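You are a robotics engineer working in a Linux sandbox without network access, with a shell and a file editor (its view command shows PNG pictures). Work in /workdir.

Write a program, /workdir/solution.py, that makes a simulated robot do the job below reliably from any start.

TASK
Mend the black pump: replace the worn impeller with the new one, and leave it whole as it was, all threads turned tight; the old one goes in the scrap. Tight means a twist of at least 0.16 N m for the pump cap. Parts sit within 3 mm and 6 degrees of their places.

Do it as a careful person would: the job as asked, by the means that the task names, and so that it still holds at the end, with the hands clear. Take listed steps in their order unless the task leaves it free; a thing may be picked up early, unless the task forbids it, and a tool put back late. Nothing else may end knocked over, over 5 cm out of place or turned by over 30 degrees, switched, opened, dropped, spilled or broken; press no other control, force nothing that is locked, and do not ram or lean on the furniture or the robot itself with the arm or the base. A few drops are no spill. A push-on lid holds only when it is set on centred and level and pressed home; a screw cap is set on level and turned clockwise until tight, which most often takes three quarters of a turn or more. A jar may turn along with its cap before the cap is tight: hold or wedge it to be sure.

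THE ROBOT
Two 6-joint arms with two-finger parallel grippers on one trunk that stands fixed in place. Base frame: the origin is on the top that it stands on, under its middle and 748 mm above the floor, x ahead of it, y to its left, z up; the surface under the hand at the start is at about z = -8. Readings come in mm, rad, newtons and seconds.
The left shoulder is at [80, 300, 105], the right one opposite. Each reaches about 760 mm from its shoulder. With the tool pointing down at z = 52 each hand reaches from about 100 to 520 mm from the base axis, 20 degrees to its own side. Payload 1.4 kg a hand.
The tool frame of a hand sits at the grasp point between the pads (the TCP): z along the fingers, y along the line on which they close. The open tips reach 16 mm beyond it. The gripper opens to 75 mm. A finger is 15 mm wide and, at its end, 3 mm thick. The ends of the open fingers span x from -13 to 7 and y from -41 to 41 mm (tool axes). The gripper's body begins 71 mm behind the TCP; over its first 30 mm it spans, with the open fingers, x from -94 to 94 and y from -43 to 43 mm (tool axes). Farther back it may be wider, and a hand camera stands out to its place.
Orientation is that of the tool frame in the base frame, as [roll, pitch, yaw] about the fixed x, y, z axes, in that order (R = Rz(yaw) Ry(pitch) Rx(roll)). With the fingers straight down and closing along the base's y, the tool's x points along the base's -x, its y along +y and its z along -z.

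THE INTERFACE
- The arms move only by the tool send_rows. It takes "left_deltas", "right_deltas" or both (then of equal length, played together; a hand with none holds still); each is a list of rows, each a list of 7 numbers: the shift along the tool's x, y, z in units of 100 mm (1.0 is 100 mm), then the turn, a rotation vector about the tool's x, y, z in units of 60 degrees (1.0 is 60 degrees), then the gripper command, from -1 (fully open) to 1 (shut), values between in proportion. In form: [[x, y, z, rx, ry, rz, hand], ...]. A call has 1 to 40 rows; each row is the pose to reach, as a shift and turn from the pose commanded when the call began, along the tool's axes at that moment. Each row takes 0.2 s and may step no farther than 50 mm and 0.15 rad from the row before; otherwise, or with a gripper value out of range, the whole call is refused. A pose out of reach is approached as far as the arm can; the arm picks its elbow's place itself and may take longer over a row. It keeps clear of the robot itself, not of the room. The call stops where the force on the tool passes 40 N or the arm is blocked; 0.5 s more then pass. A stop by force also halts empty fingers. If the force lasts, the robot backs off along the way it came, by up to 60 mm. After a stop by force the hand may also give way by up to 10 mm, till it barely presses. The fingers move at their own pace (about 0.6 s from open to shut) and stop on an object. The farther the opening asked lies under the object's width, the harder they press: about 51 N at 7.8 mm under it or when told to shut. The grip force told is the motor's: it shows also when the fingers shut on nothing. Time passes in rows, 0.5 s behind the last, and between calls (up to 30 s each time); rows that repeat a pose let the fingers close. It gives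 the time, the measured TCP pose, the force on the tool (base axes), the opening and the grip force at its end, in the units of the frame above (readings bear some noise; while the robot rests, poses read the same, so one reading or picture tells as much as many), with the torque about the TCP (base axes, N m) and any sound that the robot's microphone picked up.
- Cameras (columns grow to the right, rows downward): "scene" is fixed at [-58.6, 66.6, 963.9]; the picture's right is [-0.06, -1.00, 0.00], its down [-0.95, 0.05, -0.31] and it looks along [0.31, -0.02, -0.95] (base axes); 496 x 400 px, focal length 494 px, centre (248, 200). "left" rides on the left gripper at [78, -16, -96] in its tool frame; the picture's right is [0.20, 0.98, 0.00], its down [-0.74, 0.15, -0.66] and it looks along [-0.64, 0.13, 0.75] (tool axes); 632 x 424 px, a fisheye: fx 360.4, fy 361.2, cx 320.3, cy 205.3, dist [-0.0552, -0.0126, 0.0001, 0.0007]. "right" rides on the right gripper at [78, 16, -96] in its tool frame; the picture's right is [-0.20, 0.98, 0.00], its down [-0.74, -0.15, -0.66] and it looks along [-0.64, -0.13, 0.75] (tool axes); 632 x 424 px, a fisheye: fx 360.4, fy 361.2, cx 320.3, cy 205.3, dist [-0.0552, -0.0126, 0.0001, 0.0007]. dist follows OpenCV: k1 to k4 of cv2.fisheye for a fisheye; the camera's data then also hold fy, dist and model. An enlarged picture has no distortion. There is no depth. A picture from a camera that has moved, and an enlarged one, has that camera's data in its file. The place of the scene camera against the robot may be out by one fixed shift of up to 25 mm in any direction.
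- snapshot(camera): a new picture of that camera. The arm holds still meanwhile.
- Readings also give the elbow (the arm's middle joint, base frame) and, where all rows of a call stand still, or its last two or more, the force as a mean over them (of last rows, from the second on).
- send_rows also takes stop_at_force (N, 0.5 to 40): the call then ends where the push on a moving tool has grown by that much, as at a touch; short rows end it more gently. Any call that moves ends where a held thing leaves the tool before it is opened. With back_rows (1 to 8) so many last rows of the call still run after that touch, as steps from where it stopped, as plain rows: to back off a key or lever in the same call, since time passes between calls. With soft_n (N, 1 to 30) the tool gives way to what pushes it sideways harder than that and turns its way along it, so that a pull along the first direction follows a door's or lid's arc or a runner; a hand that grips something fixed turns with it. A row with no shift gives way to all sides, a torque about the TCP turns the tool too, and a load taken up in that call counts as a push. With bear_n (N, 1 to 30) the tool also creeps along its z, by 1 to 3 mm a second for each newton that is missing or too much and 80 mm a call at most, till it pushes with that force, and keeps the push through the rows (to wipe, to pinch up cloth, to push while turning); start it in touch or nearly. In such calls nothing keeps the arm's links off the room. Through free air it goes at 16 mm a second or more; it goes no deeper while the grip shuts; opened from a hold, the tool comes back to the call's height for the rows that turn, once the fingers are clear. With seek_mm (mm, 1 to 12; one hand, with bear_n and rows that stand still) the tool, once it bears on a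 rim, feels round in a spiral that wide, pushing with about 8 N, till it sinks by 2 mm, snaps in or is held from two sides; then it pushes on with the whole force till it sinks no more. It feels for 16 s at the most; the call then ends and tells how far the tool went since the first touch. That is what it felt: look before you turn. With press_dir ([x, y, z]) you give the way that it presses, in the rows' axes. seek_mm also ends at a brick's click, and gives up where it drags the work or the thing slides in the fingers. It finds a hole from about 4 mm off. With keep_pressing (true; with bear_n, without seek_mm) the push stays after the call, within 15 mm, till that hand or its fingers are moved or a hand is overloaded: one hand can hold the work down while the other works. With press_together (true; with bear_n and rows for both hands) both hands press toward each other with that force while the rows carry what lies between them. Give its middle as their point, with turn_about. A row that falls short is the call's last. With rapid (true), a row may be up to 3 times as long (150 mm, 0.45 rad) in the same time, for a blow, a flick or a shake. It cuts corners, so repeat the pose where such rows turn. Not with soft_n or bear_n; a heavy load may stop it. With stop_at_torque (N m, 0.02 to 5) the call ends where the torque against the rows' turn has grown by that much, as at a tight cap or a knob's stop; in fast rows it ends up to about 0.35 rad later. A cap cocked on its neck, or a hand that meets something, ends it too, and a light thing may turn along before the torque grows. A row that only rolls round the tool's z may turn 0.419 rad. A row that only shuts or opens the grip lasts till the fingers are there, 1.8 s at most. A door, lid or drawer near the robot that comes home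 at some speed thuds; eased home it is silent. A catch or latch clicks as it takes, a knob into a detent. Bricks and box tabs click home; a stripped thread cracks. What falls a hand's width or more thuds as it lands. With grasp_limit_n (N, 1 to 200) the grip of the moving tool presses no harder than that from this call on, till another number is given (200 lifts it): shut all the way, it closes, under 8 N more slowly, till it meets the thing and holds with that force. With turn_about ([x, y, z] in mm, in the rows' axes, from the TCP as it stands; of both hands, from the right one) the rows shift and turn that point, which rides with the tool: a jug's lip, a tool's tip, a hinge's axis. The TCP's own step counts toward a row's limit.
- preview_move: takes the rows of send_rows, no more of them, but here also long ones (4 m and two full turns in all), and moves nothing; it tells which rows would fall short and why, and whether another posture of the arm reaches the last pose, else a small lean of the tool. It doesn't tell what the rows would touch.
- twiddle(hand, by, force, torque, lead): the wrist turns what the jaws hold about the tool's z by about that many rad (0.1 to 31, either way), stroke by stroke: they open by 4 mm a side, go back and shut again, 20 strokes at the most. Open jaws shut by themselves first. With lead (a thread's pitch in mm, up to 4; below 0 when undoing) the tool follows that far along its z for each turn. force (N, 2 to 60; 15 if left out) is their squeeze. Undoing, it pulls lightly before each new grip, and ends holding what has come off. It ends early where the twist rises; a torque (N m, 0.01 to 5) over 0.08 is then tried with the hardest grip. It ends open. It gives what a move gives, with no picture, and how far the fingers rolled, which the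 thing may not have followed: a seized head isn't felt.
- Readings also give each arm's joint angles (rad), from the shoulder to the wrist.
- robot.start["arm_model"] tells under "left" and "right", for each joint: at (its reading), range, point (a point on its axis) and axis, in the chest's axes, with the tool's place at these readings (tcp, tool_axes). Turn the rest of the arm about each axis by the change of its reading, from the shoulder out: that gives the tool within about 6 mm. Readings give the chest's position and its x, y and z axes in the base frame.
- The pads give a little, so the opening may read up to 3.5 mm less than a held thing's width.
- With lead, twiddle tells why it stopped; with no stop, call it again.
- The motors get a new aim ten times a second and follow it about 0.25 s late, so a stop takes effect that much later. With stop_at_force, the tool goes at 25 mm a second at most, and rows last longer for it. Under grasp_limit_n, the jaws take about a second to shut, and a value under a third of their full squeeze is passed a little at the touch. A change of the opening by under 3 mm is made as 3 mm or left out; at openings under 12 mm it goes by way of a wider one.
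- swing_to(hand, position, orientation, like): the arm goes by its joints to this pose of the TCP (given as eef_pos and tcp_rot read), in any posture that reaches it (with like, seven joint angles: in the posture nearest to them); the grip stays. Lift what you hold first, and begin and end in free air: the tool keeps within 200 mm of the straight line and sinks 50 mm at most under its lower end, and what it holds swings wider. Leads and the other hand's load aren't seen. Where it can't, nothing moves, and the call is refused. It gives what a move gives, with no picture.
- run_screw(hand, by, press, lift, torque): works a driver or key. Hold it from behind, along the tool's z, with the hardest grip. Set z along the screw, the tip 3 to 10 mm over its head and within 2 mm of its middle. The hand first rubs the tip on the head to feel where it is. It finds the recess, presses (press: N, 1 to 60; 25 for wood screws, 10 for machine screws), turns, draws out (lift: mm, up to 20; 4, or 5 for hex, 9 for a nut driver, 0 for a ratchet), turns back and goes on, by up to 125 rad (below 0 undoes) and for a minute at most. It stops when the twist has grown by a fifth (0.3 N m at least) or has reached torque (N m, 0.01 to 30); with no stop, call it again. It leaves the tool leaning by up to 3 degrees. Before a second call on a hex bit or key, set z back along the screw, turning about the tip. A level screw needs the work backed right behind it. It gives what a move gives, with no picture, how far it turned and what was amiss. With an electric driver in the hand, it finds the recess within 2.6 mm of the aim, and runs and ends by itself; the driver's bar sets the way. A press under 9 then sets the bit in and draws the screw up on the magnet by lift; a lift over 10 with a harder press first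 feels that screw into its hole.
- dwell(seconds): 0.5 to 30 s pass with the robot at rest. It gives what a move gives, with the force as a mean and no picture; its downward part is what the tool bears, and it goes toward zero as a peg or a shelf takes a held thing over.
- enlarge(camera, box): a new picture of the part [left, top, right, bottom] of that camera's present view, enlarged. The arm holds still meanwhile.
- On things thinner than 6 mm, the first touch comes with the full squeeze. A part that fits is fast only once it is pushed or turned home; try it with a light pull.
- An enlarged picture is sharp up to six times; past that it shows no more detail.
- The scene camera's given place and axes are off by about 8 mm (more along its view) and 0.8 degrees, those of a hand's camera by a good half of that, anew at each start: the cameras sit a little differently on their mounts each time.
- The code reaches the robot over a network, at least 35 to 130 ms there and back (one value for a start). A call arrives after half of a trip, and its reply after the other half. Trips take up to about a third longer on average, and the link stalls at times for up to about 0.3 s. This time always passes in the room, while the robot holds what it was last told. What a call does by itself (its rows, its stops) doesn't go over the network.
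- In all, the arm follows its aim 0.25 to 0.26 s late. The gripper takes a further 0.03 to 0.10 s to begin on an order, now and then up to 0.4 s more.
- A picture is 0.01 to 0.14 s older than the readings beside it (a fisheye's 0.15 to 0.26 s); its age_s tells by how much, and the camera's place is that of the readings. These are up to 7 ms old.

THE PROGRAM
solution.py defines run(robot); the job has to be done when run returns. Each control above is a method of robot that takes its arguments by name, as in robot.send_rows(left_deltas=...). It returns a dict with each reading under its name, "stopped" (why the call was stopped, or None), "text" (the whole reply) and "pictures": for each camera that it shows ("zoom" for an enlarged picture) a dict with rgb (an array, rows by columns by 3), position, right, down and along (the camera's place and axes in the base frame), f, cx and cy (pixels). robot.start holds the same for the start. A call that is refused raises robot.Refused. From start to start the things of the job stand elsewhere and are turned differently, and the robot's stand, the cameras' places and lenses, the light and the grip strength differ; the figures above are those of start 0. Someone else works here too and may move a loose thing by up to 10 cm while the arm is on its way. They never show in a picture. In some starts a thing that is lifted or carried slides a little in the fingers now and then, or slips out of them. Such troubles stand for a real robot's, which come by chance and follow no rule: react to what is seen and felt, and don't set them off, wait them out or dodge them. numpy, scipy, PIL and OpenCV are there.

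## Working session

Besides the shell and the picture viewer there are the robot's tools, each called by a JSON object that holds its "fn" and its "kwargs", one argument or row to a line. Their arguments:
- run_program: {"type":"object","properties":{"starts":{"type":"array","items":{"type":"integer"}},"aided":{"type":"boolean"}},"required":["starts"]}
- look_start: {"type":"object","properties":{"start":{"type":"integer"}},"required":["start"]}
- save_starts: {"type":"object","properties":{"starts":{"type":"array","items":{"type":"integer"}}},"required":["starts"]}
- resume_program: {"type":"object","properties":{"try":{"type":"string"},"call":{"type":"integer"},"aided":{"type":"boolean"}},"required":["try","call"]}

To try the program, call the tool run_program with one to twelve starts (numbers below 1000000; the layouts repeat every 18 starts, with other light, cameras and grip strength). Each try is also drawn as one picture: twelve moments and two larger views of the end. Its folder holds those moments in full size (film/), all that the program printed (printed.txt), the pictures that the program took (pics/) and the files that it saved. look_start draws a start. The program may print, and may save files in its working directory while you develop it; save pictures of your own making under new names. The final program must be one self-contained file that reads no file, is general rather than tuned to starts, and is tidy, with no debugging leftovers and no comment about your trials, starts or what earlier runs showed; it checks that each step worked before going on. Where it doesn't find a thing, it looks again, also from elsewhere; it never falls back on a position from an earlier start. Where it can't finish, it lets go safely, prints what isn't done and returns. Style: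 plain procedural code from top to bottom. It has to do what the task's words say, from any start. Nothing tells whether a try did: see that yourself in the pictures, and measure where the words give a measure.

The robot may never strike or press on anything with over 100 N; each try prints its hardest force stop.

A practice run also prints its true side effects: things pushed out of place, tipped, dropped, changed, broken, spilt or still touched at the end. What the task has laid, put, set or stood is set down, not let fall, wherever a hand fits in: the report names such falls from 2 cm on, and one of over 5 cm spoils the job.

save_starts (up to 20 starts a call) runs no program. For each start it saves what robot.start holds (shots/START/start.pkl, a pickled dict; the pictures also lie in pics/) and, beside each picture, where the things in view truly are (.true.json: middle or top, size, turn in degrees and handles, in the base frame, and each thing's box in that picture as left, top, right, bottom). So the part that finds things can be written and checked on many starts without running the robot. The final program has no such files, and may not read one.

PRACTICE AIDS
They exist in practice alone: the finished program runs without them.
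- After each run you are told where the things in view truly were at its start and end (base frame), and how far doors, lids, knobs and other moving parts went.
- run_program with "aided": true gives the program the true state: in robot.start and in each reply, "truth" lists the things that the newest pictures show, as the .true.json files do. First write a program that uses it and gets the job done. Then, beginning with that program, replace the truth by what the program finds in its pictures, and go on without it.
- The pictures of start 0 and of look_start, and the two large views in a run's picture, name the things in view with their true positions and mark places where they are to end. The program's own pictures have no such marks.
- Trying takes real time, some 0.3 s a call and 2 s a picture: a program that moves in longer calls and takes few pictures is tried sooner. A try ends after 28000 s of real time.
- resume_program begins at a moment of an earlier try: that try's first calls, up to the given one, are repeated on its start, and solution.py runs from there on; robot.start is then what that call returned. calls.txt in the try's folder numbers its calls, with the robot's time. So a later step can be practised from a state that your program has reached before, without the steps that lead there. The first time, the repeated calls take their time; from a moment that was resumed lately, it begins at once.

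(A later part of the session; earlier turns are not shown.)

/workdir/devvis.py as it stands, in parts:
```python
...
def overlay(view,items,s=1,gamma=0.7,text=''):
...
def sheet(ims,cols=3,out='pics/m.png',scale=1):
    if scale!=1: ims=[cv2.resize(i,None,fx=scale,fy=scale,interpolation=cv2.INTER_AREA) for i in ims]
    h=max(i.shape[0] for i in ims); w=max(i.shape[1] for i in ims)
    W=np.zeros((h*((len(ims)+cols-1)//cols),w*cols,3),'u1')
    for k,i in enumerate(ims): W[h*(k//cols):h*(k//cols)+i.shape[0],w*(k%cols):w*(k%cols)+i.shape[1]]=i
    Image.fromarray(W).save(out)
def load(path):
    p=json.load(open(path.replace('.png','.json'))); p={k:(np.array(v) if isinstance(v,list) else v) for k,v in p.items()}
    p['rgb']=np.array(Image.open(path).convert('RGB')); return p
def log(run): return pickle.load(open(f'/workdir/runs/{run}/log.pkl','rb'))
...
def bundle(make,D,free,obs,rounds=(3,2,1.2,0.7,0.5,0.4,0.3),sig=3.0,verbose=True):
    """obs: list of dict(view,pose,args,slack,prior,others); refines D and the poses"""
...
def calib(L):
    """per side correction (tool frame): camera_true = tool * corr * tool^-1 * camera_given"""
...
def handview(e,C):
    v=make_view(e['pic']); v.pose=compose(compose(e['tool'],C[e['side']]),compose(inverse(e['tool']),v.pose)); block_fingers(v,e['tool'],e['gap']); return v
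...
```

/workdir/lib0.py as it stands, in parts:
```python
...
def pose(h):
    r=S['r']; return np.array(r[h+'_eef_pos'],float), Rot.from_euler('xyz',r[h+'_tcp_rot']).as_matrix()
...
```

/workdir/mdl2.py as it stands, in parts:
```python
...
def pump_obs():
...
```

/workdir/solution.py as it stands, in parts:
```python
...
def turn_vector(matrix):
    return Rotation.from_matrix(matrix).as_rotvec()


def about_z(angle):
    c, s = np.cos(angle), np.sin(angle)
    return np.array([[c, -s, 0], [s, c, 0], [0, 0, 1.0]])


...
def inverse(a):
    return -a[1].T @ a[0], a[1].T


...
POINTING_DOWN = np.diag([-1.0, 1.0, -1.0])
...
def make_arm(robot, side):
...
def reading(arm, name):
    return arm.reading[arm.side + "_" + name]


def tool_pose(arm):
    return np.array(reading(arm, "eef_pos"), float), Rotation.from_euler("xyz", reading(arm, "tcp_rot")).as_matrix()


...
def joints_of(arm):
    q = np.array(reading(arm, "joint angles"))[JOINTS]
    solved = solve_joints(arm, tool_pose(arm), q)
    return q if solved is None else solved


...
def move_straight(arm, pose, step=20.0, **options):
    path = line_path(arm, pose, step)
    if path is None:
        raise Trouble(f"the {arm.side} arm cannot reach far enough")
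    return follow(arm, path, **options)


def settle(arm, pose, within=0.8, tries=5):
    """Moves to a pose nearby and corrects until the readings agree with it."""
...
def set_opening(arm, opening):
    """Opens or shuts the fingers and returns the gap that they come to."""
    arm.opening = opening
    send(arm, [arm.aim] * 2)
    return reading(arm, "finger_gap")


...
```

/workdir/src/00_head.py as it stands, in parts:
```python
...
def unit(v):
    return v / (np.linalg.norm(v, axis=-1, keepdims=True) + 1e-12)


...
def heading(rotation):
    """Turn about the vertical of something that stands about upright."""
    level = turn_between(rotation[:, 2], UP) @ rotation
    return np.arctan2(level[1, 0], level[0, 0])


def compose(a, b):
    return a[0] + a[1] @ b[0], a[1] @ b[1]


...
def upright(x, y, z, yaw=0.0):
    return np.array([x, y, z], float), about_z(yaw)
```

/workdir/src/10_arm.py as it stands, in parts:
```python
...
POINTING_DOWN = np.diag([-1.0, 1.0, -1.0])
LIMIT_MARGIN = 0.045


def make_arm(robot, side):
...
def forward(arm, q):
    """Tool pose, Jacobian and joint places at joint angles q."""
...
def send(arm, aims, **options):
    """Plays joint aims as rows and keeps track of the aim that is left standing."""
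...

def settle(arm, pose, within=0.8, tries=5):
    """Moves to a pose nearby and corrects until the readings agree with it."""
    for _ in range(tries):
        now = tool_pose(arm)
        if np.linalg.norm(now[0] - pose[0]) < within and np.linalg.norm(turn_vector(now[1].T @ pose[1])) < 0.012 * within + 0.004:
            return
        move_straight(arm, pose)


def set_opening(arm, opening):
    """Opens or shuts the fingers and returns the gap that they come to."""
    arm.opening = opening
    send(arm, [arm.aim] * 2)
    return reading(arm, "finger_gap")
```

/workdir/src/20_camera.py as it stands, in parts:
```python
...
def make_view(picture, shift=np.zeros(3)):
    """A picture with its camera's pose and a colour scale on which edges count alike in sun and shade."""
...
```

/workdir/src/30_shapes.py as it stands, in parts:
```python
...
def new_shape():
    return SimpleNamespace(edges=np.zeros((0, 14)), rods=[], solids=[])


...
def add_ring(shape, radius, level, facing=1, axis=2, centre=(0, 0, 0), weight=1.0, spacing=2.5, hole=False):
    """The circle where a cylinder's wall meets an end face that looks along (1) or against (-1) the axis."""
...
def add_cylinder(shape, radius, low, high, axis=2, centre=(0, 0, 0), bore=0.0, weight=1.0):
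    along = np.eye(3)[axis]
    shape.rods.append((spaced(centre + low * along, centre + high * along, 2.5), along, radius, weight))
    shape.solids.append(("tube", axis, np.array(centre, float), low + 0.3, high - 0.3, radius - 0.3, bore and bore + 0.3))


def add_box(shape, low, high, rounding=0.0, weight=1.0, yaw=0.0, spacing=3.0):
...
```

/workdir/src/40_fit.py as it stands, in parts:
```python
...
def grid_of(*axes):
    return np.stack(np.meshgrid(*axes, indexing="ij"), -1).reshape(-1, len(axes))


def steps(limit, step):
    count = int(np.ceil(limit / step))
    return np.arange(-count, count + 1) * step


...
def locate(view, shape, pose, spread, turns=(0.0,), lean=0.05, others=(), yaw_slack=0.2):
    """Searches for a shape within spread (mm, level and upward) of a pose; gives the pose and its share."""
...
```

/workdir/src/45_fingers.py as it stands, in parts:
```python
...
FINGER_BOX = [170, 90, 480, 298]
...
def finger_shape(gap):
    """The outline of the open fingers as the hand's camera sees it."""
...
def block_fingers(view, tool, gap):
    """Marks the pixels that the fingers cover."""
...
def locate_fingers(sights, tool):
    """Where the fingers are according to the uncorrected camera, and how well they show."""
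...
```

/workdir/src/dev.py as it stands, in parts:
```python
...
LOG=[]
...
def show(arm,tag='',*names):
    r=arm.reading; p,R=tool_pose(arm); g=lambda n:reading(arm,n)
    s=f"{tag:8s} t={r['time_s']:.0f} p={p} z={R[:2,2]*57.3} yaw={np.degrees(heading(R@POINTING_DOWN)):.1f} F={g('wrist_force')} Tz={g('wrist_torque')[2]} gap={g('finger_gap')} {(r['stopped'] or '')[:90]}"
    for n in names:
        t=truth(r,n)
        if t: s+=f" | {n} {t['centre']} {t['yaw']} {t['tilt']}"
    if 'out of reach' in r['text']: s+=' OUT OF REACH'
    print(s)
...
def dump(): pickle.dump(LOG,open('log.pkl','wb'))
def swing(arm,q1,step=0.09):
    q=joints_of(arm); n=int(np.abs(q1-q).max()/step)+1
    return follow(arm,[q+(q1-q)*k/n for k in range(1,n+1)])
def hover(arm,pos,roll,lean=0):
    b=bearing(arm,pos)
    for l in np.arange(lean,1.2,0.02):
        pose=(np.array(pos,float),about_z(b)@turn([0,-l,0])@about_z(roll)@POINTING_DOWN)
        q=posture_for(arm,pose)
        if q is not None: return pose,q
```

```bash
cd /workdir && cat >> mdl2.py <<'E'
C0=dict(r=37.2,h=22.3,rt=35.5,ht=24.,bl=27.,bw=6.,bh=43.,br=2.)
def cap(D):
    d=SimpleNamespace(**D); s=new_shape()
    add_cylinder(s,d.r,0,d.h); add_ring(s,d.r,0,-1); add_ring(s,d.r,d.h); add_ring(s,d.rt,d.ht,weight=.3)
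    add_box(s,(-d.bl,-d.bw,d.ht-d.br),(d.bl,d.bw,d.bh),rounding=d.br,spacing=2.1)
    return s
S0=dict(r=30.5,t=2.,kr=6.,kh=20.,kt=5.5,a1=27.,b1=24.,a2=22.,b2=19.,a3=17.,b3=14.,a4=12.,b4=9.)
def strainer(D):
    d=SimpleNamespace(**D); s=new_shape()
    add_ring(s,d.r,0,-1); add_ring(s,d.r,d.t); s.solids.append(('tube',2,np.zeros(3),.3,d.t-.3,d.r-.3,0))
    add_cylinder(s,d.kr,d.t,d.kh); add_ring(s,d.kr,d.kh,spacing=1.5)
    for k in '123': add_ring(s,D['a'+k],d.t,weight=.3,hole=True); add_ring(s,D['b'+k],d.t,weight=.3)
    return s
I0=dict(r=24.,t=2.,hr=7.2,hh=23.5,vr=23.,vw=1.2,vh=13.,v0=0.)
def impeller(D):
    d=SimpleNamespace(**D); s=new_shape()
    add_ring(s,d.r,0,-1,spacing=2); add_ring(s,d.r,d.t,spacing=2); s.solids.append(('tube',2,np.zeros(3),.3,d.t-.3,d.r-.3,0))
    add_cylinder(s,d.hr,d.t,d.hh); add_ring(s,d.hr,d.hh,spacing=1.5)
    for k in range(6): add_box(s,(6.5,-d.vw,d.t),(d.vr,d.vw,d.vh),yaw=k*np.pi/3+np.radians(d.v0),spacing=2.3,weight=.6)
    return s
E
cat > t.py <<'E'
from mdl2 import *
obs=pump_obs(); D,PP=pickle.load(open('pD3.pkl','rb'))
O=[]
for o,p in zip(obs,PP):
    if not o['args'][0]: continue
    pr=compose(p,upright(0,0,72.35))
    s=cap(C0); pose,sh=locate(o['view'],s,pr,(.5,.5),np.arange(0,np.pi,.05),lean=0.002)
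    st=int(o['run'].split('start')[1])
    O.append(dict(view=o['view'],pose=pose,slack=(.2,.2,.2,.002,.002,.1),prior=(pr[0],pose[1])))
    print(round(np.degrees(heading(p[1].T@pose[1]))%180,1),round(sh,2),end='; ')
DC=bundle(cap,C0,list(C0),O,rounds=(1,.8,.5,.4,.3,.3))
ims=[overlay(o['view'],[(cap(DC),o['pose'])],s=2)[250:850,300:900] for o in O[1::14]]
L=log('012_start0'); C=calib(L)
O=[dict(view=handview(e,C),pose=upright(324,221,-8),slack=(20,20,20,.05,.05,.01)) for e in L if e['tag']=='strainer']
for o in O: o['pose'],sh=locate(o['view'],strainer(S0),o['pose'],(12,8)); print(o['pose'][0],sh)
DS=bundle(strainer,S0,[k for k in S0 if k not in('r','kt','a4','b4')],O,rounds=(1,.8,.5,.4,.3,.3))
ims+=[overlay(o['view'],[(strainer(DS),o['pose'])],s=2)[410:1010,270:870] for o in O]
O=[dict(view=handview(e,C),pose=upright(253,-163,-8,np.radians(133)),slack=(20,20,20,.05,.05,.3)) for e in L if e['tag']=='new']
for o in O: o['pose'],sh=locate(o['view'],impeller(I0),o['pose'],(12,8),steps(.5,.09)); print(o['pose'][0],np.degrees(heading(o['pose'][1])),sh)
DI=bundle(impeller,I0,[k for k in I0 if k not in('r','v0')],O,rounds=(1,.8,.5,.4,.3,.3))
ims+=[overlay(o['view'],[(impeller(DI),o['pose'])],s=2)[430:1030,300:900] for o in O[1:4]]
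sheet(ims,3)
E
time python t.py
```

```text
39.8 0.76; 40.1 0.82; 40.4 0.69; 39.7 0.79; 40.3 0.79; 40.2 0.76; 39.0 0.67; 177.6 0.72; 177.7 0.66; 177.7 0.64; 178.5 0.69; 177.3 0.65; 178.3 0.67; 177.4 0.69; 180.0 0.74; 0.1 0.74; 179.6 0.67; 0.1 0.74; 179.2 0.57; 0.1 0.63; 180.0 0.68; 178.9 0.72; 0.1 0.71; 0.1 0.69; 179.6 0.77; 179.8 0.71; 0.9 0.67; 179.7 0.69; 180.0 0.69; 178.6 0.59; 179.9 0.7; 179.8 0.6; 179.9 0.68; 1.3 0.58; 179.8 0.71; 41.9 0.69; 43.4 0.66; 43.4 0.62; 42.1 0.72; 42.2 0.71; 42.2 0.67; 43.1 0.61; 1 share 0.686 step 0.59
0.8 share 0.701 step 0.13
0.5 share 0.704 step 0.14
0.4 share 0.709 step 0.09
0.3 share 0.710 step 0.08
0.3 share 0.710 step 0.02
r=37.24(0.02) h=22.24(0.07) rt=35.59(0.04) ht=24.64(0.10) bl=26.85(0.05) bw=6.40(0.03) bh=42.20(0.14) br=2.07(0.19)
[324.02 218.19  -7.79] 0.642320435025702
[324.3  220.84  -8.32] 0.668872651512622
[323.51 217.88  -8.63] 0.6056432165817253
1 share 0.633 step 1.07
0.8 share 0.657 step 0.71
0.5 share 0.666 step 0.47
0.4 share 0.687 step 0.25
0.3 share 0.699 step 0.60
0.3 share 0.760 step 0.60
t=2.53(0.47) kr=6.57(0.09) kh=18.99(0.59) a1=26.96(0.14) b1=24.28(0.14) a2=21.45(0.15) b2=18.76(0.16) a3=15.94(0.17) b3=13.25(0.21)
[ 251.05 -164.84   -7.18] 132.72734063476256 0.4777881181340479
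[ 252.67 -164.98   -6.78] 128.63828812901 0.49869874182634055
[ 250.75 -165.87   -7.65] 133.2237793648405 0.4830390475393631
[ 253.02 -164.91   -6.38] 131.185528401255 0.5316891911704471
[ 250.   -165.78   -8.04] 130.3918113697728 0.5206114368425431
1 share 0.498 step 1.98
0.8 share 0.596 step 1.26
0.5 share 0.612 step 0.57
0.4 share 0.640 step 0.21
0.3 share 0.648 step 0.27
0.3 share 0.650 step 0.28
t=1.26(0.41) hr=7.70(0.08) hh=21.75(0.54) vr=22.71(0.12) vw=0.85(0.06) vh=9.54(0.43)
real	0m34.592s
user	0m37.616s
sys	0m1.609s
```

View /workdir/pics/m.png

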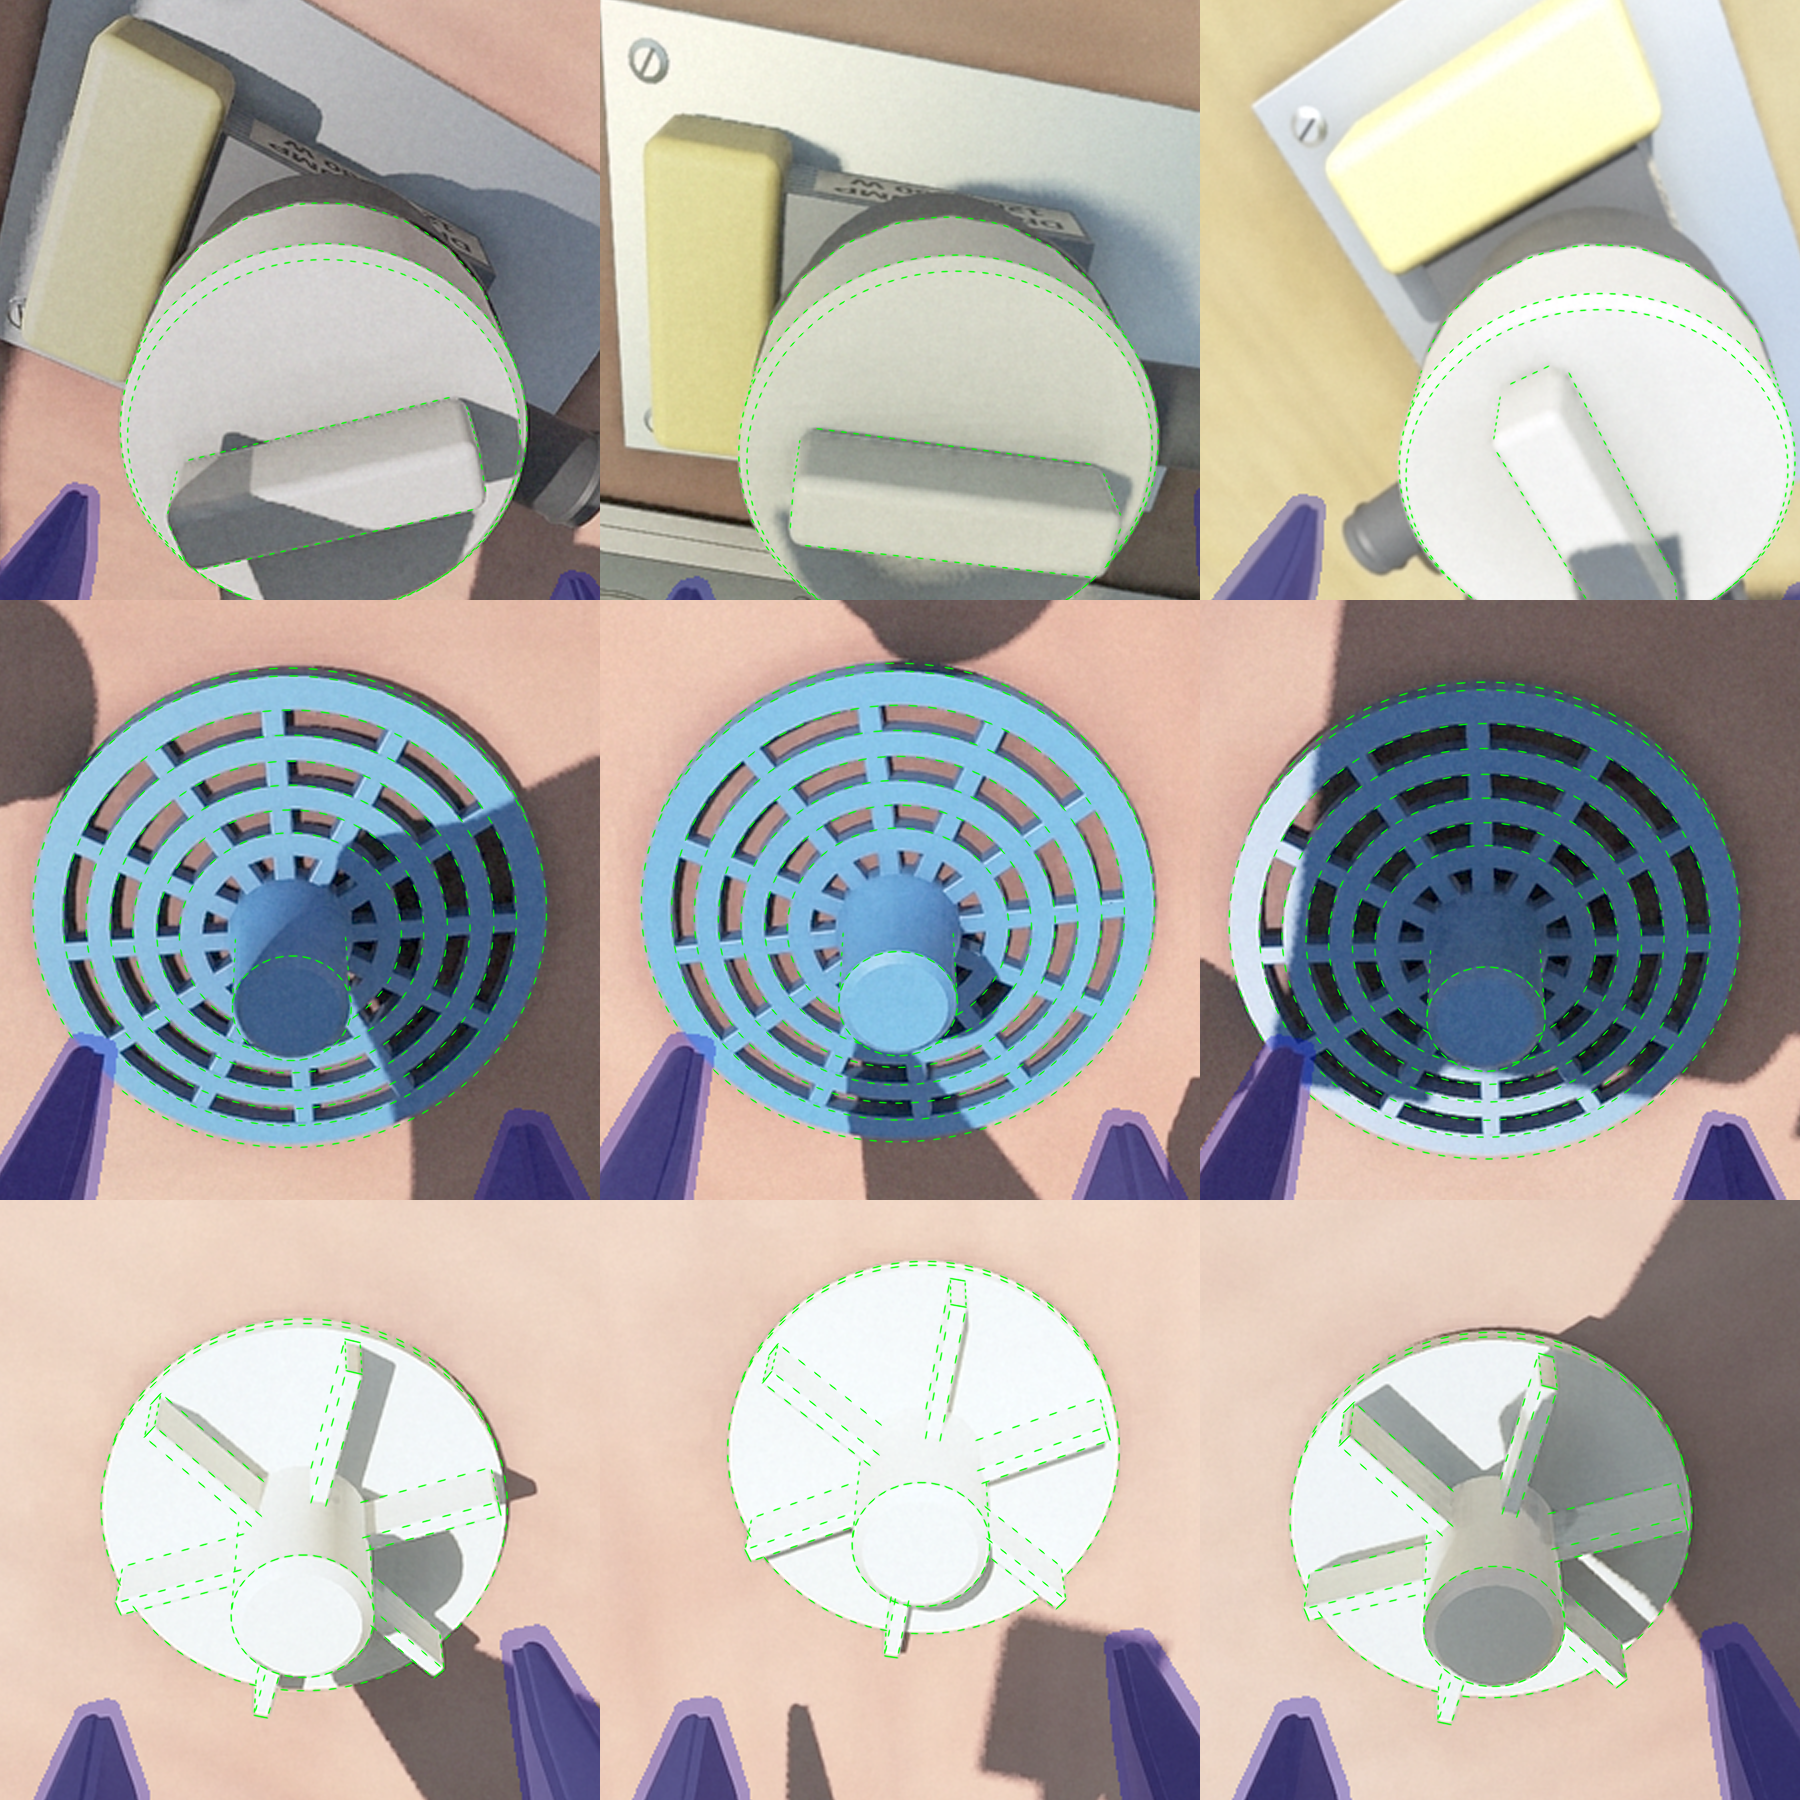

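```bash
cd /workdir
cat > src/50_parts.py <<'E'
# ---------------------------------------------------------------- the things of the job
# Each has its origin in the middle of its underside. Heights in the pump are taken from the table.

IMPELLER_SEAT, STRAINER_SEAT, CAP_SEAT, RIM = 45.0, 71.0, 72.3, 82.0


def pump_shape(capped):
    """x points to the yellow block, y along the thin pipe."""
    shape = new_shape()
    add_box(shape, (-78, -51.8, 0), (78, 51.8, 3), spacing=3.9)
    add_box(shape, (-32, -27, 3), (34.5, 27, 31), weight=0.6)
    add_box(shape, (36.5, -34, 3), (64, 34, 37), rounding=3.8)
    add_cylinder(shape, 33.6, 38, 72)
    add_ring(shape, 33.6, 38, facing=-1, weight=0.5)
    add_cylinder(shape, 37.2, 71, 72)
    add_ring(shape, 37.2, 72)
    add_cylinder(shape, 10.9, -71, -32, axis=0, centre=(0, 0, 54.6))
    add_ring(shape, 10.9, -71, facing=-1, axis=0, centre=(0, 0, 54.6))
    add_cylinder(shape, 8.4, 32, 70.6, axis=1, centre=(-10.9, 0, 55))
    add_ring(shape, 8.4, 70.6, axis=1, centre=(-10.9, 0, 55))
    for x, y in grid_of((-68, 68), (-42, 42)):
        add_ring(shape, 4.1, 3.9, centre=(x, y, 0), weight=0.5)
    if capped:
        add_cylinder(shape, 37.2, CAP_SEAT, CAP_SEAT + 22.3)
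        add_ring(shape, 37.2, CAP_SEAT + 22.3)
    else:
        add_cylinder(shape, 33.3, 72, 81, bore=30.7)
        add_ring(shape, 33.3, 81.7)
        add_ring(shape, 30.7, 80.9, hole=True)
    return shape


def cap_shape():
    """The grip bar lies along x."""
    shape = new_shape()
    add_cylinder(shape, 37.2, 0, 22.3)
    add_ring(shape, 37.2, 0, facing=-1)
    add_ring(shape, 37.2, 22.3)
    add_ring(shape, 35.6, 24.6, weight=0.3)
    add_box(shape, (-26.9, -6.4, 22.5), (26.9, 6.4, 42.3), rounding=2.1, spacing=2.1)
    return shape


def add_disc(shape, radius, thickness):
    add_ring(shape, radius, 0, facing=-1, spacing=2)
    add_ring(shape, radius, thickness, spacing=2)
    shape.solids.append(("tube", 2, np.zeros(3), 0.3, thickness - 0.3, radius - 0.3, 0))


def strainer_shape():
    shape = new_shape()
    add_disc(shape, 30.5, 2.5)
    add_cylinder(shape, 6.5, 2.5, 19)
    add_ring(shape, 6.5, 19, spacing=1.5)
    for outer in (27.0, 21.5, 16.0):
        add_ring(shape, outer, 2.5, weight=0.3, hole=True)
        add_ring(shape, outer - 2.7, 2.5, weight=0.3)
    return shape


def impeller_shape():
    """A vane, and a flat of the hexagonal hole, face along x."""
    shape = new_shape()
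    add_disc(shape, 24, 2)
    add_cylinder(shape, 7.8, 2, 22.6)
    add_ring(shape, 7.8, 22.6, spacing=1.5)
    for k in range(6):
        add_box(shape, (6.5, -0.9, 2), (22.8, 0.9, 10.3), yaw=k * np.pi / 3, spacing=2.3, weight=0.6)
    return shape


E
cat > src/60_hand.py <<'E'
# ---------------------------------------------------------------- looking with a hand

PUMP_BOX, PART_BOX = [130, 0, 510, 255], [200, 0, 460, 230]


def calibrate_camera(arm):
    """Finds how the hand's camera really sits, from the outline of the fingers."""
    sights = []
    for opening in (75, 40):
        gap = set_opening(arm, opening)
        picture = arm.robot.enlarge(camera=arm.side, box=FINGER_BOX)["pictures"]["zoom"]
        sights.append((make_view(picture), finger_shape(gap)))
    fingers, share = locate_fingers(sights, tool_pose(arm))
    arm.mount = compose(inverse(fingers), tool_pose(arm))
    return share


def look(arm, box=None):
    reply = arm.robot.enlarge(camera=arm.side, box=box) if box else arm.robot.snapshot(camera=arm.side)
    view, tool = make_view(next(iter(reply["pictures"].values()))), tool_pose(arm)
    view.pose = compose(compose(tool, arm.mount), compose(inverse(tool), view.pose))
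    block_fingers(view, tool, reading(arm, "finger_gap"))
    return view


E
cat >> src/dev.py <<'E'
_look=look
def look(arm,box=None,tag=''):
    r=arm.robot.enlarge(camera=arm.side,box=box) if box else arm.robot.snapshot(camera=arm.side)
    p=list(r['pictures'].values())[0]
    view,tool=make_view(p),tool_pose(arm)
    view.pose=compose(compose(tool,arm.mount),compose(inverse(tool),view.pose)); block_fingers(view,tool,reading(arm,'finger_gap'))
    LOG.append(dict(tag=tag,pic=p,side=arm.side,tool=tool,mount=arm.mount,q=joints_of(arm),gap=reading(arm,'finger_gap'),truth=r.get('truth'),items=[]))
    view.entry=LOG[-1]
    return view
def note(view,name,pose,share): view.entry['items'].append((name,pose,share))
def rel(a,b):
    p,R=compose(inverse(a),b); return f"{p} {np.degrees(turn_vector(R))}"
def go(a,pos,roll,lean=0):
    pose,q=hover(a,np.array(pos,float),roll,lean); swing(a,q); settle(a,pose,1.5,2)
E
cat > b.sh <<'E'
cat src/0*.py src/1*.py src/2*.py src/3*.py src/4*.py src/5*.py src/60*.py src/dev.py "$@" > solution.py
E
cat > e9.py <<'E'
def run(robot):
    arm=make_arm(robot,'right'); arm.opening=40
    p,R=tool_pose(arm); move_straight(arm,(p+[0,0,40],R))
    go(arm,[260,-163,130],0); print(calibrate_camera(arm))
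    IMP=impeller_shape(); PUMP=pump_shape(False)
    imp=upright(253,-163,-8)
    # roll such that the vanes will fit
    go(arm,[253,-163,70],0)
    v=look(arm,PART_BOX); imp,sh=locate(v,IMP,imp,(15,8),steps(.52,.09)); note(v,'imp',imp,sh); print('imp',imp[0],sh,np.degrees(heading(imp[1])))
    yaw=heading(tool_pose(arm)[1]@POINTING_DOWN)
    Rg=about_z(yaw)@POINTING_DOWN
    set_opening(arm,30)
    settle(arm,(imp[0]+[0,0,48],Rg))
    v=look(arm,PART_BOX); imp,sh=locate(v,IMP,imp,(4,3),steps(.1,.05)); note(v,'imp',imp,sh); print('imp',imp[0],sh,np.degrees(heading(imp[1])))
    settle(arm,(imp[0]+[0,0,29],Rg)); show(arm,'down','new impeller')
    held=compose(inverse(tool_pose(arm)),imp)
    set_opening(arm,0); show(arm,'shut','new impeller')
    p,R=tool_pose(arm); move_straight(arm,(p+[0,0,30],R))
    v=look(arm,PART_BOX); e,sh=locate(v,IMP,compose(tool_pose(arm),held),(4,3),steps(.1,.05),lean=.1); note(v,'imp',e,sh)
    h2=compose(inverse(tool_pose(arm)),e); print('held',held[0],h2[0],rel(held,h2),sh); held=h2
    go(arm,[253,-163,125],0); go(arm,[287,86,125],0)
    pump=upright(287,86,-8,np.radians(-96))
    v=look(arm,PUMP_BOX); pump,sh=locate(v,PUMP,pump,(20,8),steps(.1,.05),others=[(IMP,compose(tool_pose(arm),held))]); note(v,'pump',pump,sh)
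    print('pump',pump[0],sh)
    for z in (92,92,70,70):
        now=compose(tool_pose(arm),held)
        k=np.round(heading(pump[1].T@now[1])/(np.pi/3))
        goal=compose(pump,upright(0,0,z,k*np.pi/3))
        settle(arm,compose(goal,inverse(held)),0.5)
        v=look(arm,PUMP_BOX); now=compose(tool_pose(arm),held)
        pump,sh=locate(v,PUMP,pump,(4,3),others=[(IMP,now)]); note(v,'pump',pump,sh); note(v,'imp',now,0)
        print(z,rel(compose(pump,upright(0,0,z,k*np.pi/3)),now),round(sh,2)); show(arm,'','new impeller')
    for i in range(9):
        z-=4
        move_straight(arm,compose(compose(pump,upright(0,0,z,k*np.pi/3)),inverse(held)),step=2,free=False)
        show(arm,str(z),'new impeller'); print(rel(compose(pump,upright(0,0,z,k*np.pi/3)),compose(tool_pose(arm),held)))
    look(arm,PUMP_BOX)
    dump()
E
sh b.sh e9.py
```

```text
(no output)
```

{"fn": "resume_program", "kwargs": {
  "try": "012_start0",
  "call": 286,
  "aided": true
}}

```text
start 0: the program crashed; ended at 404 s after 34 calls; force stops 0; side effects: pump impeller is still touched; picture: runs/013_start0/film.png
truly, at the start (base frame, mm): new impeller middle [253.0, -163.0, 4.0], turned 133.0 degrees; pump cap middle [287.0, 86.0, 86.0], turned -56.0 degrees; scrap tray top [191.0, 251.0, -4.0], turned -117.0 degrees; scrap middle [191.0, 251.0, 5.0], turned -117.0 degrees; leaflet middle [571.0, 74.0, 125.0], turned -102.0 degrees
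truly, at the end (base frame, mm): new impeller middle [287.0, 95.0, 107.0], turned 157.0 degrees; coin strainer middle [324.0, 221.0, 2.0], turned -61.0 degrees; pump cap middle [436.0, 380.0, 14.0], turned -5.0 degrees; worn impeller middle [207.0, 254.0, 8.0], turned -83.0 degrees; scrap tray top [191.0, 251.0, -4.0], turned -117.0 degrees; scrap middle [191.0, 251.0, 5.0], turned -117.0 degrees; leaflet middle [571.0, 74.0, 125.0], turned -102.0 degrees
0.8494400836488466
imp [ 251.4 -166.8   -6.9] 0.6944528123079269 10.86634868993746
imp [ 251.6 -164.7   -7.4] 0.7081866465738431 11.305852628356062
down     t=392 p=[ 251.2 -161.9   21.5] z=[0.1 0.3] yaw=35.9 F=[1.0, -0.2, 0.7] Tz=0.08 gap=30.0  | new impeller [253.0, -163.0, 4.0] 133.0 0
shut     t=394 p=[ 250.8 -161.5   21.5] z=[0.1 0.3] yaw=35.3 F=[1.3, -0.6, 2.2] Tz=0.05 gap=14.1  | new impeller [251.0, -160.0, 4.0] 132.0 0
held [ 1.5 -2.6 28.9] [ 4.3 -0.1 28.4] [-3.7  1.1  0.4] [-0.2  0.4  0.2] 0.7339367787887914
pump [285.1  82.2  -2.5] 0.6592130918905411
Traceback (most recent call last):
  File "solution.py", line 741, in run
    settle(arm,compose(goal,inverse(held)),0.5)
    ~~~~~~^^^^^^^^^^^^^^^^^^^^^^^^^^^^^^^^^^^^^
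  File "solution.py", line 216, in settle
    move_straight(arm, pose)
    ~~~~~~~~~~~~~^^^^^^^^^^^
  File "solution.py", line 206, in move_straight
    raise Trouble(f"the {arm.side} arm cannot reach far enough")
<run_path>.Trouble: the right arm cannot reach far enough
```

```bash
cd /workdir && cat > e10.py <<'E'
def run(robot):
    arm=make_arm(robot,'left'); D=[]
    p=tool_pose(arm)[0]; d=unit(p[:2]-arm.base)
    swing(arm,hover(arm,np.r_[arm.base+d*230,170],0)[1])
    for pos in ([290,330,110],[400,420,90]):
        go(arm,pos,0)
        # staircase on all joints together
        base=arm.aim.copy(); off=0
        for sgn,n,st in ((1,16,.0025),(-1,26,.0025),(1,26,.0025)):
            for i in range(n):
                off+=sgn*st
                send(arm,[base+off*np.array([1,1,-1,1,1,1])]); D.append((off,joints_of(arm)-base))
    pickle.dump(D,open('log.pkl','wb'))
E
sh b.sh e10.py
```

```text
(no output)
```

{"fn": "run_program", "kwargs": {
  "starts": [8,9],
  "aided": true
}}

```text
start 8: the program ran to its end; ended at 118 s after 143 calls; force stops 0; side effects: none; picture: runs/014_start8/film.png
truly, at the start (base frame, mm): new impeller middle [242.0, -56.0, 8.0], turned 75.0 degrees; pump cap middle [281.0, 121.0, 89.0], turned -130.0 degrees; scrap tray top [441.0, 334.0, 0.0], turned -156.0 degrees; scrap middle [441.0, 334.0, 8.0], turned -156.0 degrees; leaflet middle [529.0, -59.0, 128.0], turned -120.0 degrees
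truly, at the end (base frame, mm): new impeller middle [242.0, -56.0, 8.0], turned 75.0 degrees; pump cap middle [281.0, 121.0, 89.0], turned -130.0 degrees; scrap tray top [441.0, 334.0, 0.0], turned -156.0 degrees; scrap middle [441.0, 334.0, 8.0], turned -156.0 degrees; leaflet middle [529.0, -59.0, 128.0], turned -120.0 degrees

start 9: the program ran to its end; ended at 118 s after 143 calls; force stops 0; side effects: none; picture: runs/014_start9/film.png
truly, at the start (base frame, mm): new impeller middle [188.0, -35.0, 6.0], turned 128.0 degrees; pump cap middle [338.0, 151.0, 88.0], turned -60.0 degrees; scrap tray top [447.0, 389.0, -2.0], turned -108.0 degrees; scrap middle [447.0, 389.0, 7.0], turned -108.0 degrees; leaflet middle [510.0, 4.0, 127.0], turned -129.0 degrees
truly, at the end (base frame, mm): new impeller middle [188.0, -35.0, 6.0], turned 128.0 degrees; pump cap middle [338.0, 151.0, 88.0], turned -60.0 degrees; scrap tray top [447.0, 389.0, -2.0], turned -108.0 degrees; scrap middle [447.0, 389.0, 7.0], turned -108.0 degrees; leaflet middle [510.0, 4.0, 127.0], turned -129.0 degrees
```

```bash
cd /workdir && cat > t.py <<'E'
from devvis import *
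im=np.full((4*330,6*300,3),255,'u1'); row=0
for r in ('014_start8','014_start9'):
    D=log(r)
    for part in (D[:68],D[68:]):
        off=np.array([d[0] for d in part])*1e3; Q=np.array([d[1] for d in part])*1e3*[1,1,-1,1,1,1]
        for j in range(6):
            P=np.c_[off*4+120+300*j,200-Q[:,j]*4+330*row]
            for g in range(-30,50,10):
                cv2.line(im,(120+300*j+4*g,330*row+20),(120+300*j+4*g,330*row+320),(225,225,225)); cv2.line(im,(300*j,200-4*g+330*row),(300*j+290,200-4*g+330*row),(225,225,225))
            cv2.polylines(im,[P.astype(np.int32)],False,(0,0,200),1)
            for p in P: cv2.circle(im,tuple(p.astype(int)),2,(200,0,0),-1)
        row+=1
sheet([im],1)
E
python t.py
```

```text
(no output)
```

View /workdir/pics/m.png

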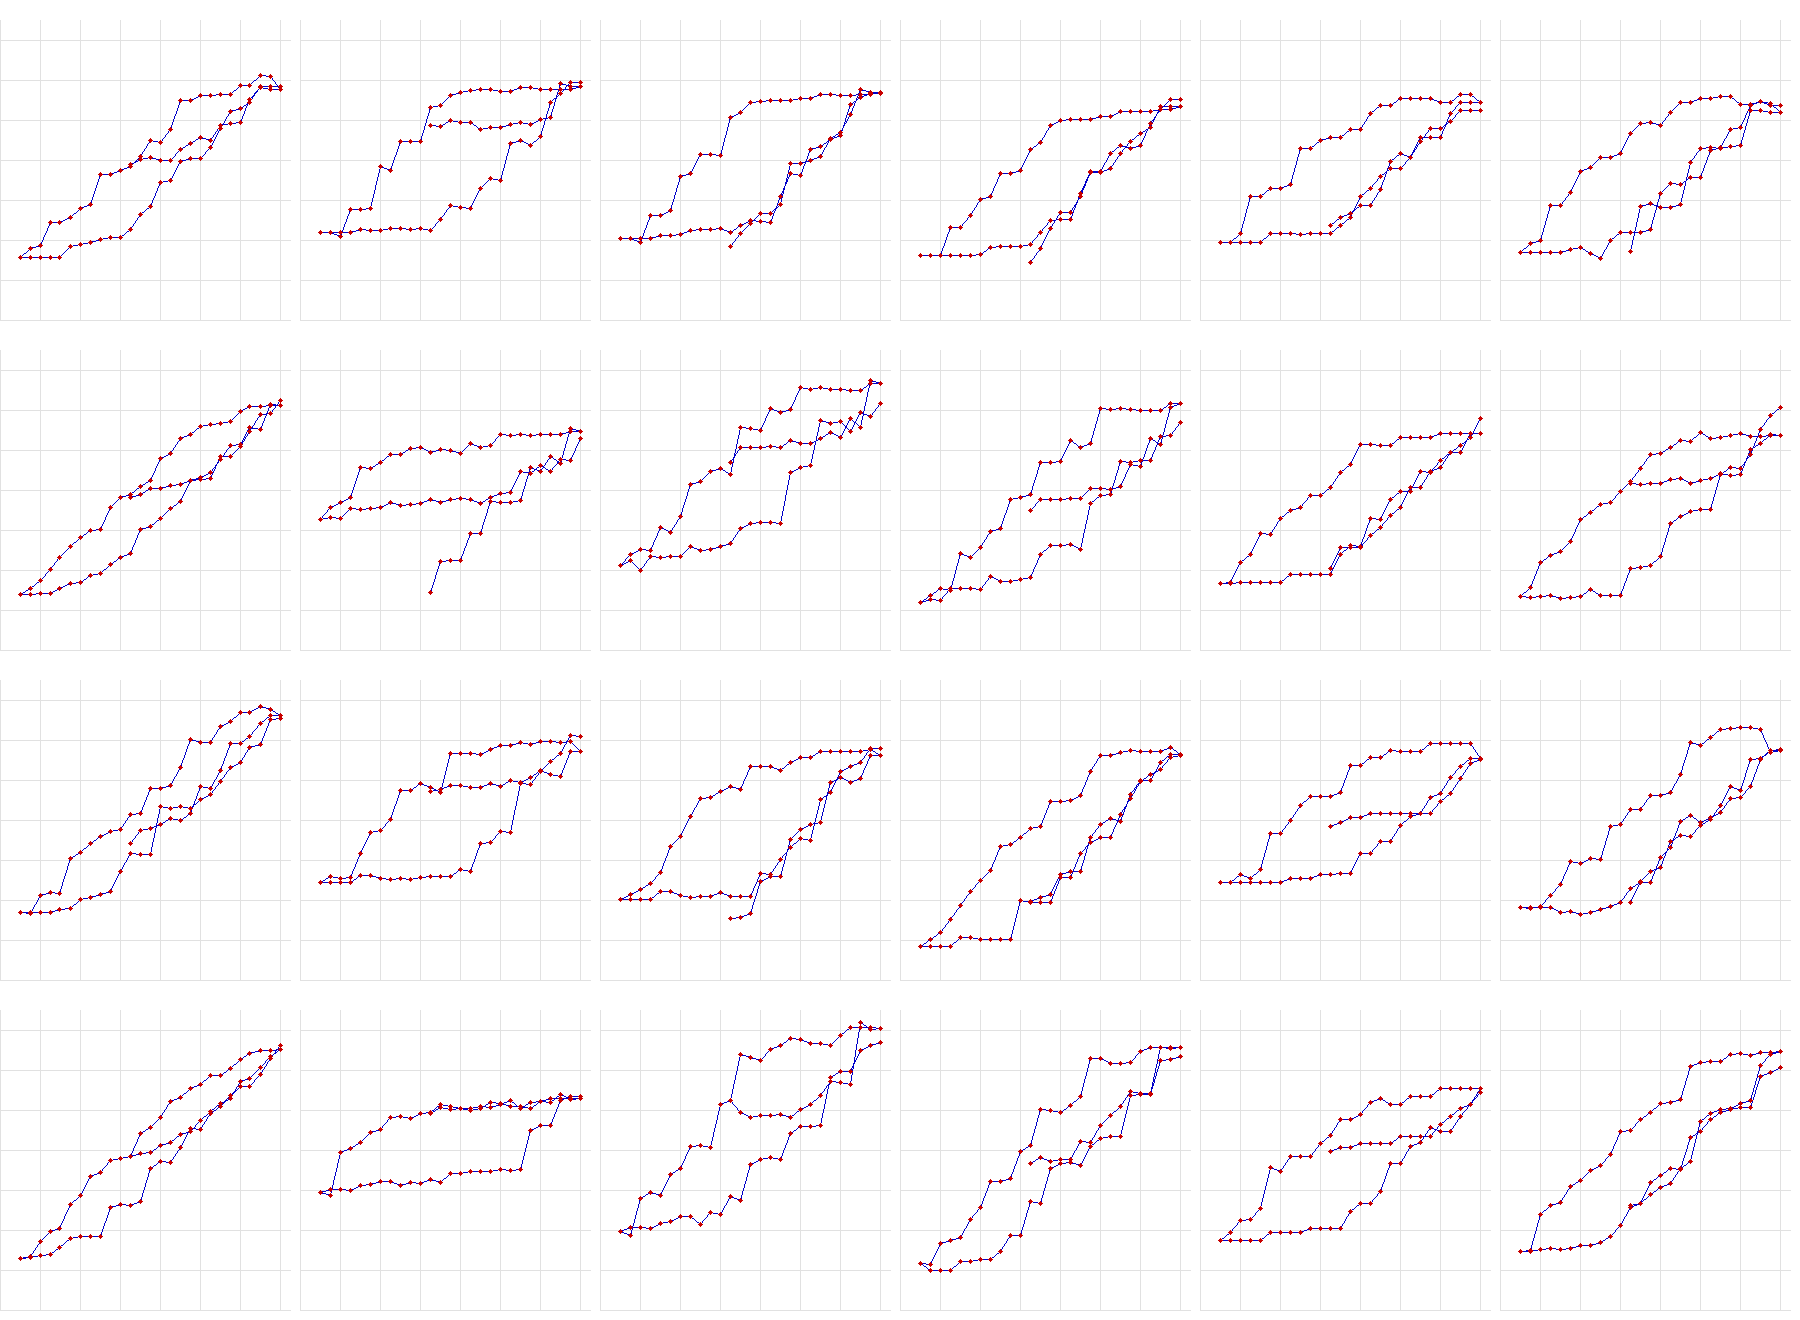

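```bash
cd /workdir && python - <<'E'
s=open('src/10_arm.py').read()
old=s[s.index('def settle('):s.index('def set_opening')]
new='''def pose_error(arm, pose):
    """What is missing to a pose: three lengths, and three angles weighted as lengths."""
    now = tool_pose(arm)
    return np.r_[pose[0] - now[0], MM_PER_RAD * turn_vector(pose[1] @ now[1].T)]


def best_correction(arm, pose):
    """Joint changes toward a pose nearby. A joint that moves lands roughly, so few of them are moved."""
    error = pose_error(arm, pose)
    jacobian = forward(arm, joints_of(arm))[1] * np.repeat([1, MM_PER_RAD], 3)[:, None]
    options = []
    for used in grid_of(*[(0, 1)] * 6)[1:]:
        change = np.linalg.lstsq(jacobian * used, error, rcond=None)[0] * used
        options.append((np.sum((jacobian @ change - error) ** 2) + np.sum((0.0012 * jacobian * used) ** 2), change))
    return min(options, key=lambda option: option[0])[1]


def settle(arm, pose, within=1.0, tries=8):
    """Moves to a pose nearby and corrects until the readings agree with it."""
    if np.linalg.norm(pose_error(arm, pose)) > 6:
        move_straight(arm, pose)
    for _ in range(tries):
        if np.linalg.norm(pose_error(arm, pose)) < within:
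            break
        before, change = joints_of(arm), best_correction(arm, pose)
        follow(arm, [before + change])
        stuck = (joints_of(arm) - before) * np.sign(change) < 0.4 * np.abs(change)
        arm.aim = arm.aim - 0.002 * stuck * np.sign(change)
    return np.linalg.norm(pose_error(arm, pose))


'''
s=s.replace(old,new).replace("LIMIT_MARGIN = 0.045\n","LIMIT_MARGIN = 0.045\nMM_PER_RAD = 45.0\n")
open('src/10_arm.py','w').write(s)
E
cat > e11.py <<'E'
def run(robot):
    arm=make_arm(robot,'left'); rng=np.random.default_rng(1); E=[]
    p=tool_pose(arm)[0]; d=unit(p[:2]-arm.base)
    swing(arm,hover(arm,np.r_[arm.base+d*230,170],0)[1])
    global follow
    f0=follow; trace=[]; goal=[None]
    def follow(a,*x,**k):
        r=f0(a,*x,**k)
        if goal[0] is not None: trace.append(np.linalg.norm(pose_error(a,goal[0])))
        return r
    for pos in ([290,330,110],[400,420,90]):
        goal[0]=None; go(arm,pos,0)
        for i in range(8):
            goal[0]=hover(arm,np.array(pos)+rng.uniform(-10,10,3),rng.uniform(-.6,.6))[0]; trace.clear()
            settle(arm,goal[0],0.6,10); print(np.array(trace))
E
sh b.sh e11.py
```

```text
(no output)
```

{"fn": "run_program", "kwargs": {
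  "starts": [8,9],
  "aided": true
}}

```text
start 8: the program ran to its end; ended at 121 s after 126 calls; force stops 0; side effects: none; picture: runs/015_start8/film.png
truly, at the start (base frame, mm): new impeller middle [242.0, -56.0, 8.0], turned 75.0 degrees; pump cap middle [281.0, 121.0, 89.0], turned -130.0 degrees; scrap tray top [441.0, 334.0, 0.0], turned -156.0 degrees; scrap middle [441.0, 334.0, 8.0], turned -156.0 degrees; leaflet middle [529.0, -59.0, 128.0], turned -120.0 degrees
truly, at the end (base frame, mm): new impeller middle [242.0, -56.0, 8.0], turned 75.0 degrees; pump cap middle [281.0, 121.0, 89.0], turned -130.0 degrees; scrap tray top [441.0, 334.0, 0.0], turned -156.0 degrees; scrap middle [441.0, 334.0, 8.0], turned -156.0 degrees; leaflet middle [529.0, -59.0, 128.0], turned -120.0 degrees
[2.1 1.4 1.  0.9 0.9 0.6 1.  1.6 0.9 0.5]
[1.8 1.6 0.9 0.8 0.6]
[0.9 0.7 1.6 1.8 0.7 1.2 0.3]
[4.2 1.1 1.2 0.8 0.9 0.8 0.7 0.6 0.8 0.8 0.4]
[2.6 1.5 1.5 1.3 0.6 0.6 1.  0.9 1.2 1.2 0.6]
[2.2 0.9 0.7 0.8 1.1 1.  0.6 0.9 0.4]
[1.1 0.6]
[0.9 1.1 1.3 0.7 0.7 0.4]
[1.2 1.  0.7 0.3]
[4.2 2.3 2.  2.  2.1 2.3 1.8 0.7 0.9 1.  0.9]
[2.5 2.2 1.6 0.9 1.1 0.9 1.  0.6]
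[1.5 1.4 1.3 1.1 1.1 1.1 0.9 0.9 0.2]
[3.4 1.3 1.1 1.1 0.7 1.3 0.6]
[2.7 0.6]
[4.8 4.5 2.3 1.2 1.  1.  1.1 0.5]
[3.4 3.3 1.8 1.8 1.1 1.4 1.5 1.4 0.4]

start 9: the program ran to its end; ended at 135 s after 141 calls; force stops 0; side effects: none; picture: runs/015_start9/film.png
truly, at the start (base frame, mm): new impeller middle [188.0, -35.0, 6.0], turned 128.0 degrees; pump cap middle [338.0, 151.0, 88.0], turned -60.0 degrees; scrap tray top [447.0, 389.0, -2.0], turned -108.0 degrees; scrap middle [447.0, 389.0, 7.0], turned -108.0 degrees; leaflet middle [510.0, 4.0, 127.0], turned -129.0 degrees
truly, at the end (base frame, mm): new impeller middle [188.0, -35.0, 6.0], turned 128.0 degrees; pump cap middle [338.0, 151.0, 88.0], turned -60.0 degrees; scrap tray top [447.0, 389.0, -2.0], turned -108.0 degrees; scrap middle [447.0, 389.0, 7.0], turned -108.0 degrees; leaflet middle [510.0, 4.0, 127.0], turned -129.0 degrees
[1.  1.8 0.7 1.3 0.9 1.  0.9 0.7 0.8 1.8 1.3]
[2.2 1.9 1.9 1.8 0.9 0.9 0.9 0.7 1.3 1.3 1.1]
[1.1 2.  1.1 1.  1.1 1.7 1.2 1.5 1.5 0.6 1.4]
[2.7 2.  0.5]
[3.  2.7 0.9 1.3 1.  0.7 0.8 0.5]
[1.8 2.1 0.9 1.4 1.  1.3 0.7 2.1 0.6 0.6 0.5]
[1.6 1.6 1.4 1.7 0.9 1.4 0.5]
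[2.3 1.7 1.3 1.6 1.  0.8 1.2 1.2 0.6]
[1.1 0.4]
[4.9 3.1 0.9 1.3 0.9 0.6 0.7 0.8 0.6]
[4.  3.6 3.4 1.1 0.9 0.6]
[2.4 2.1 2.2 0.8 1.3 0.6]
[3.8 2.7 3.  1.1 2.5 2.4 0.6]
[1.7 0.7 3.2 0.7 1.3 1.  1.1 0.8 2.6 2.8 2.2]
[4.4 2.  1.5 1.1 2.7 3.4 3.4 1.4 1.4 1.7 1.8]
[5.7 3.9 0.6 1.1 1.  1.2 0.8 1.4 2.2 2.9 1.2]
```

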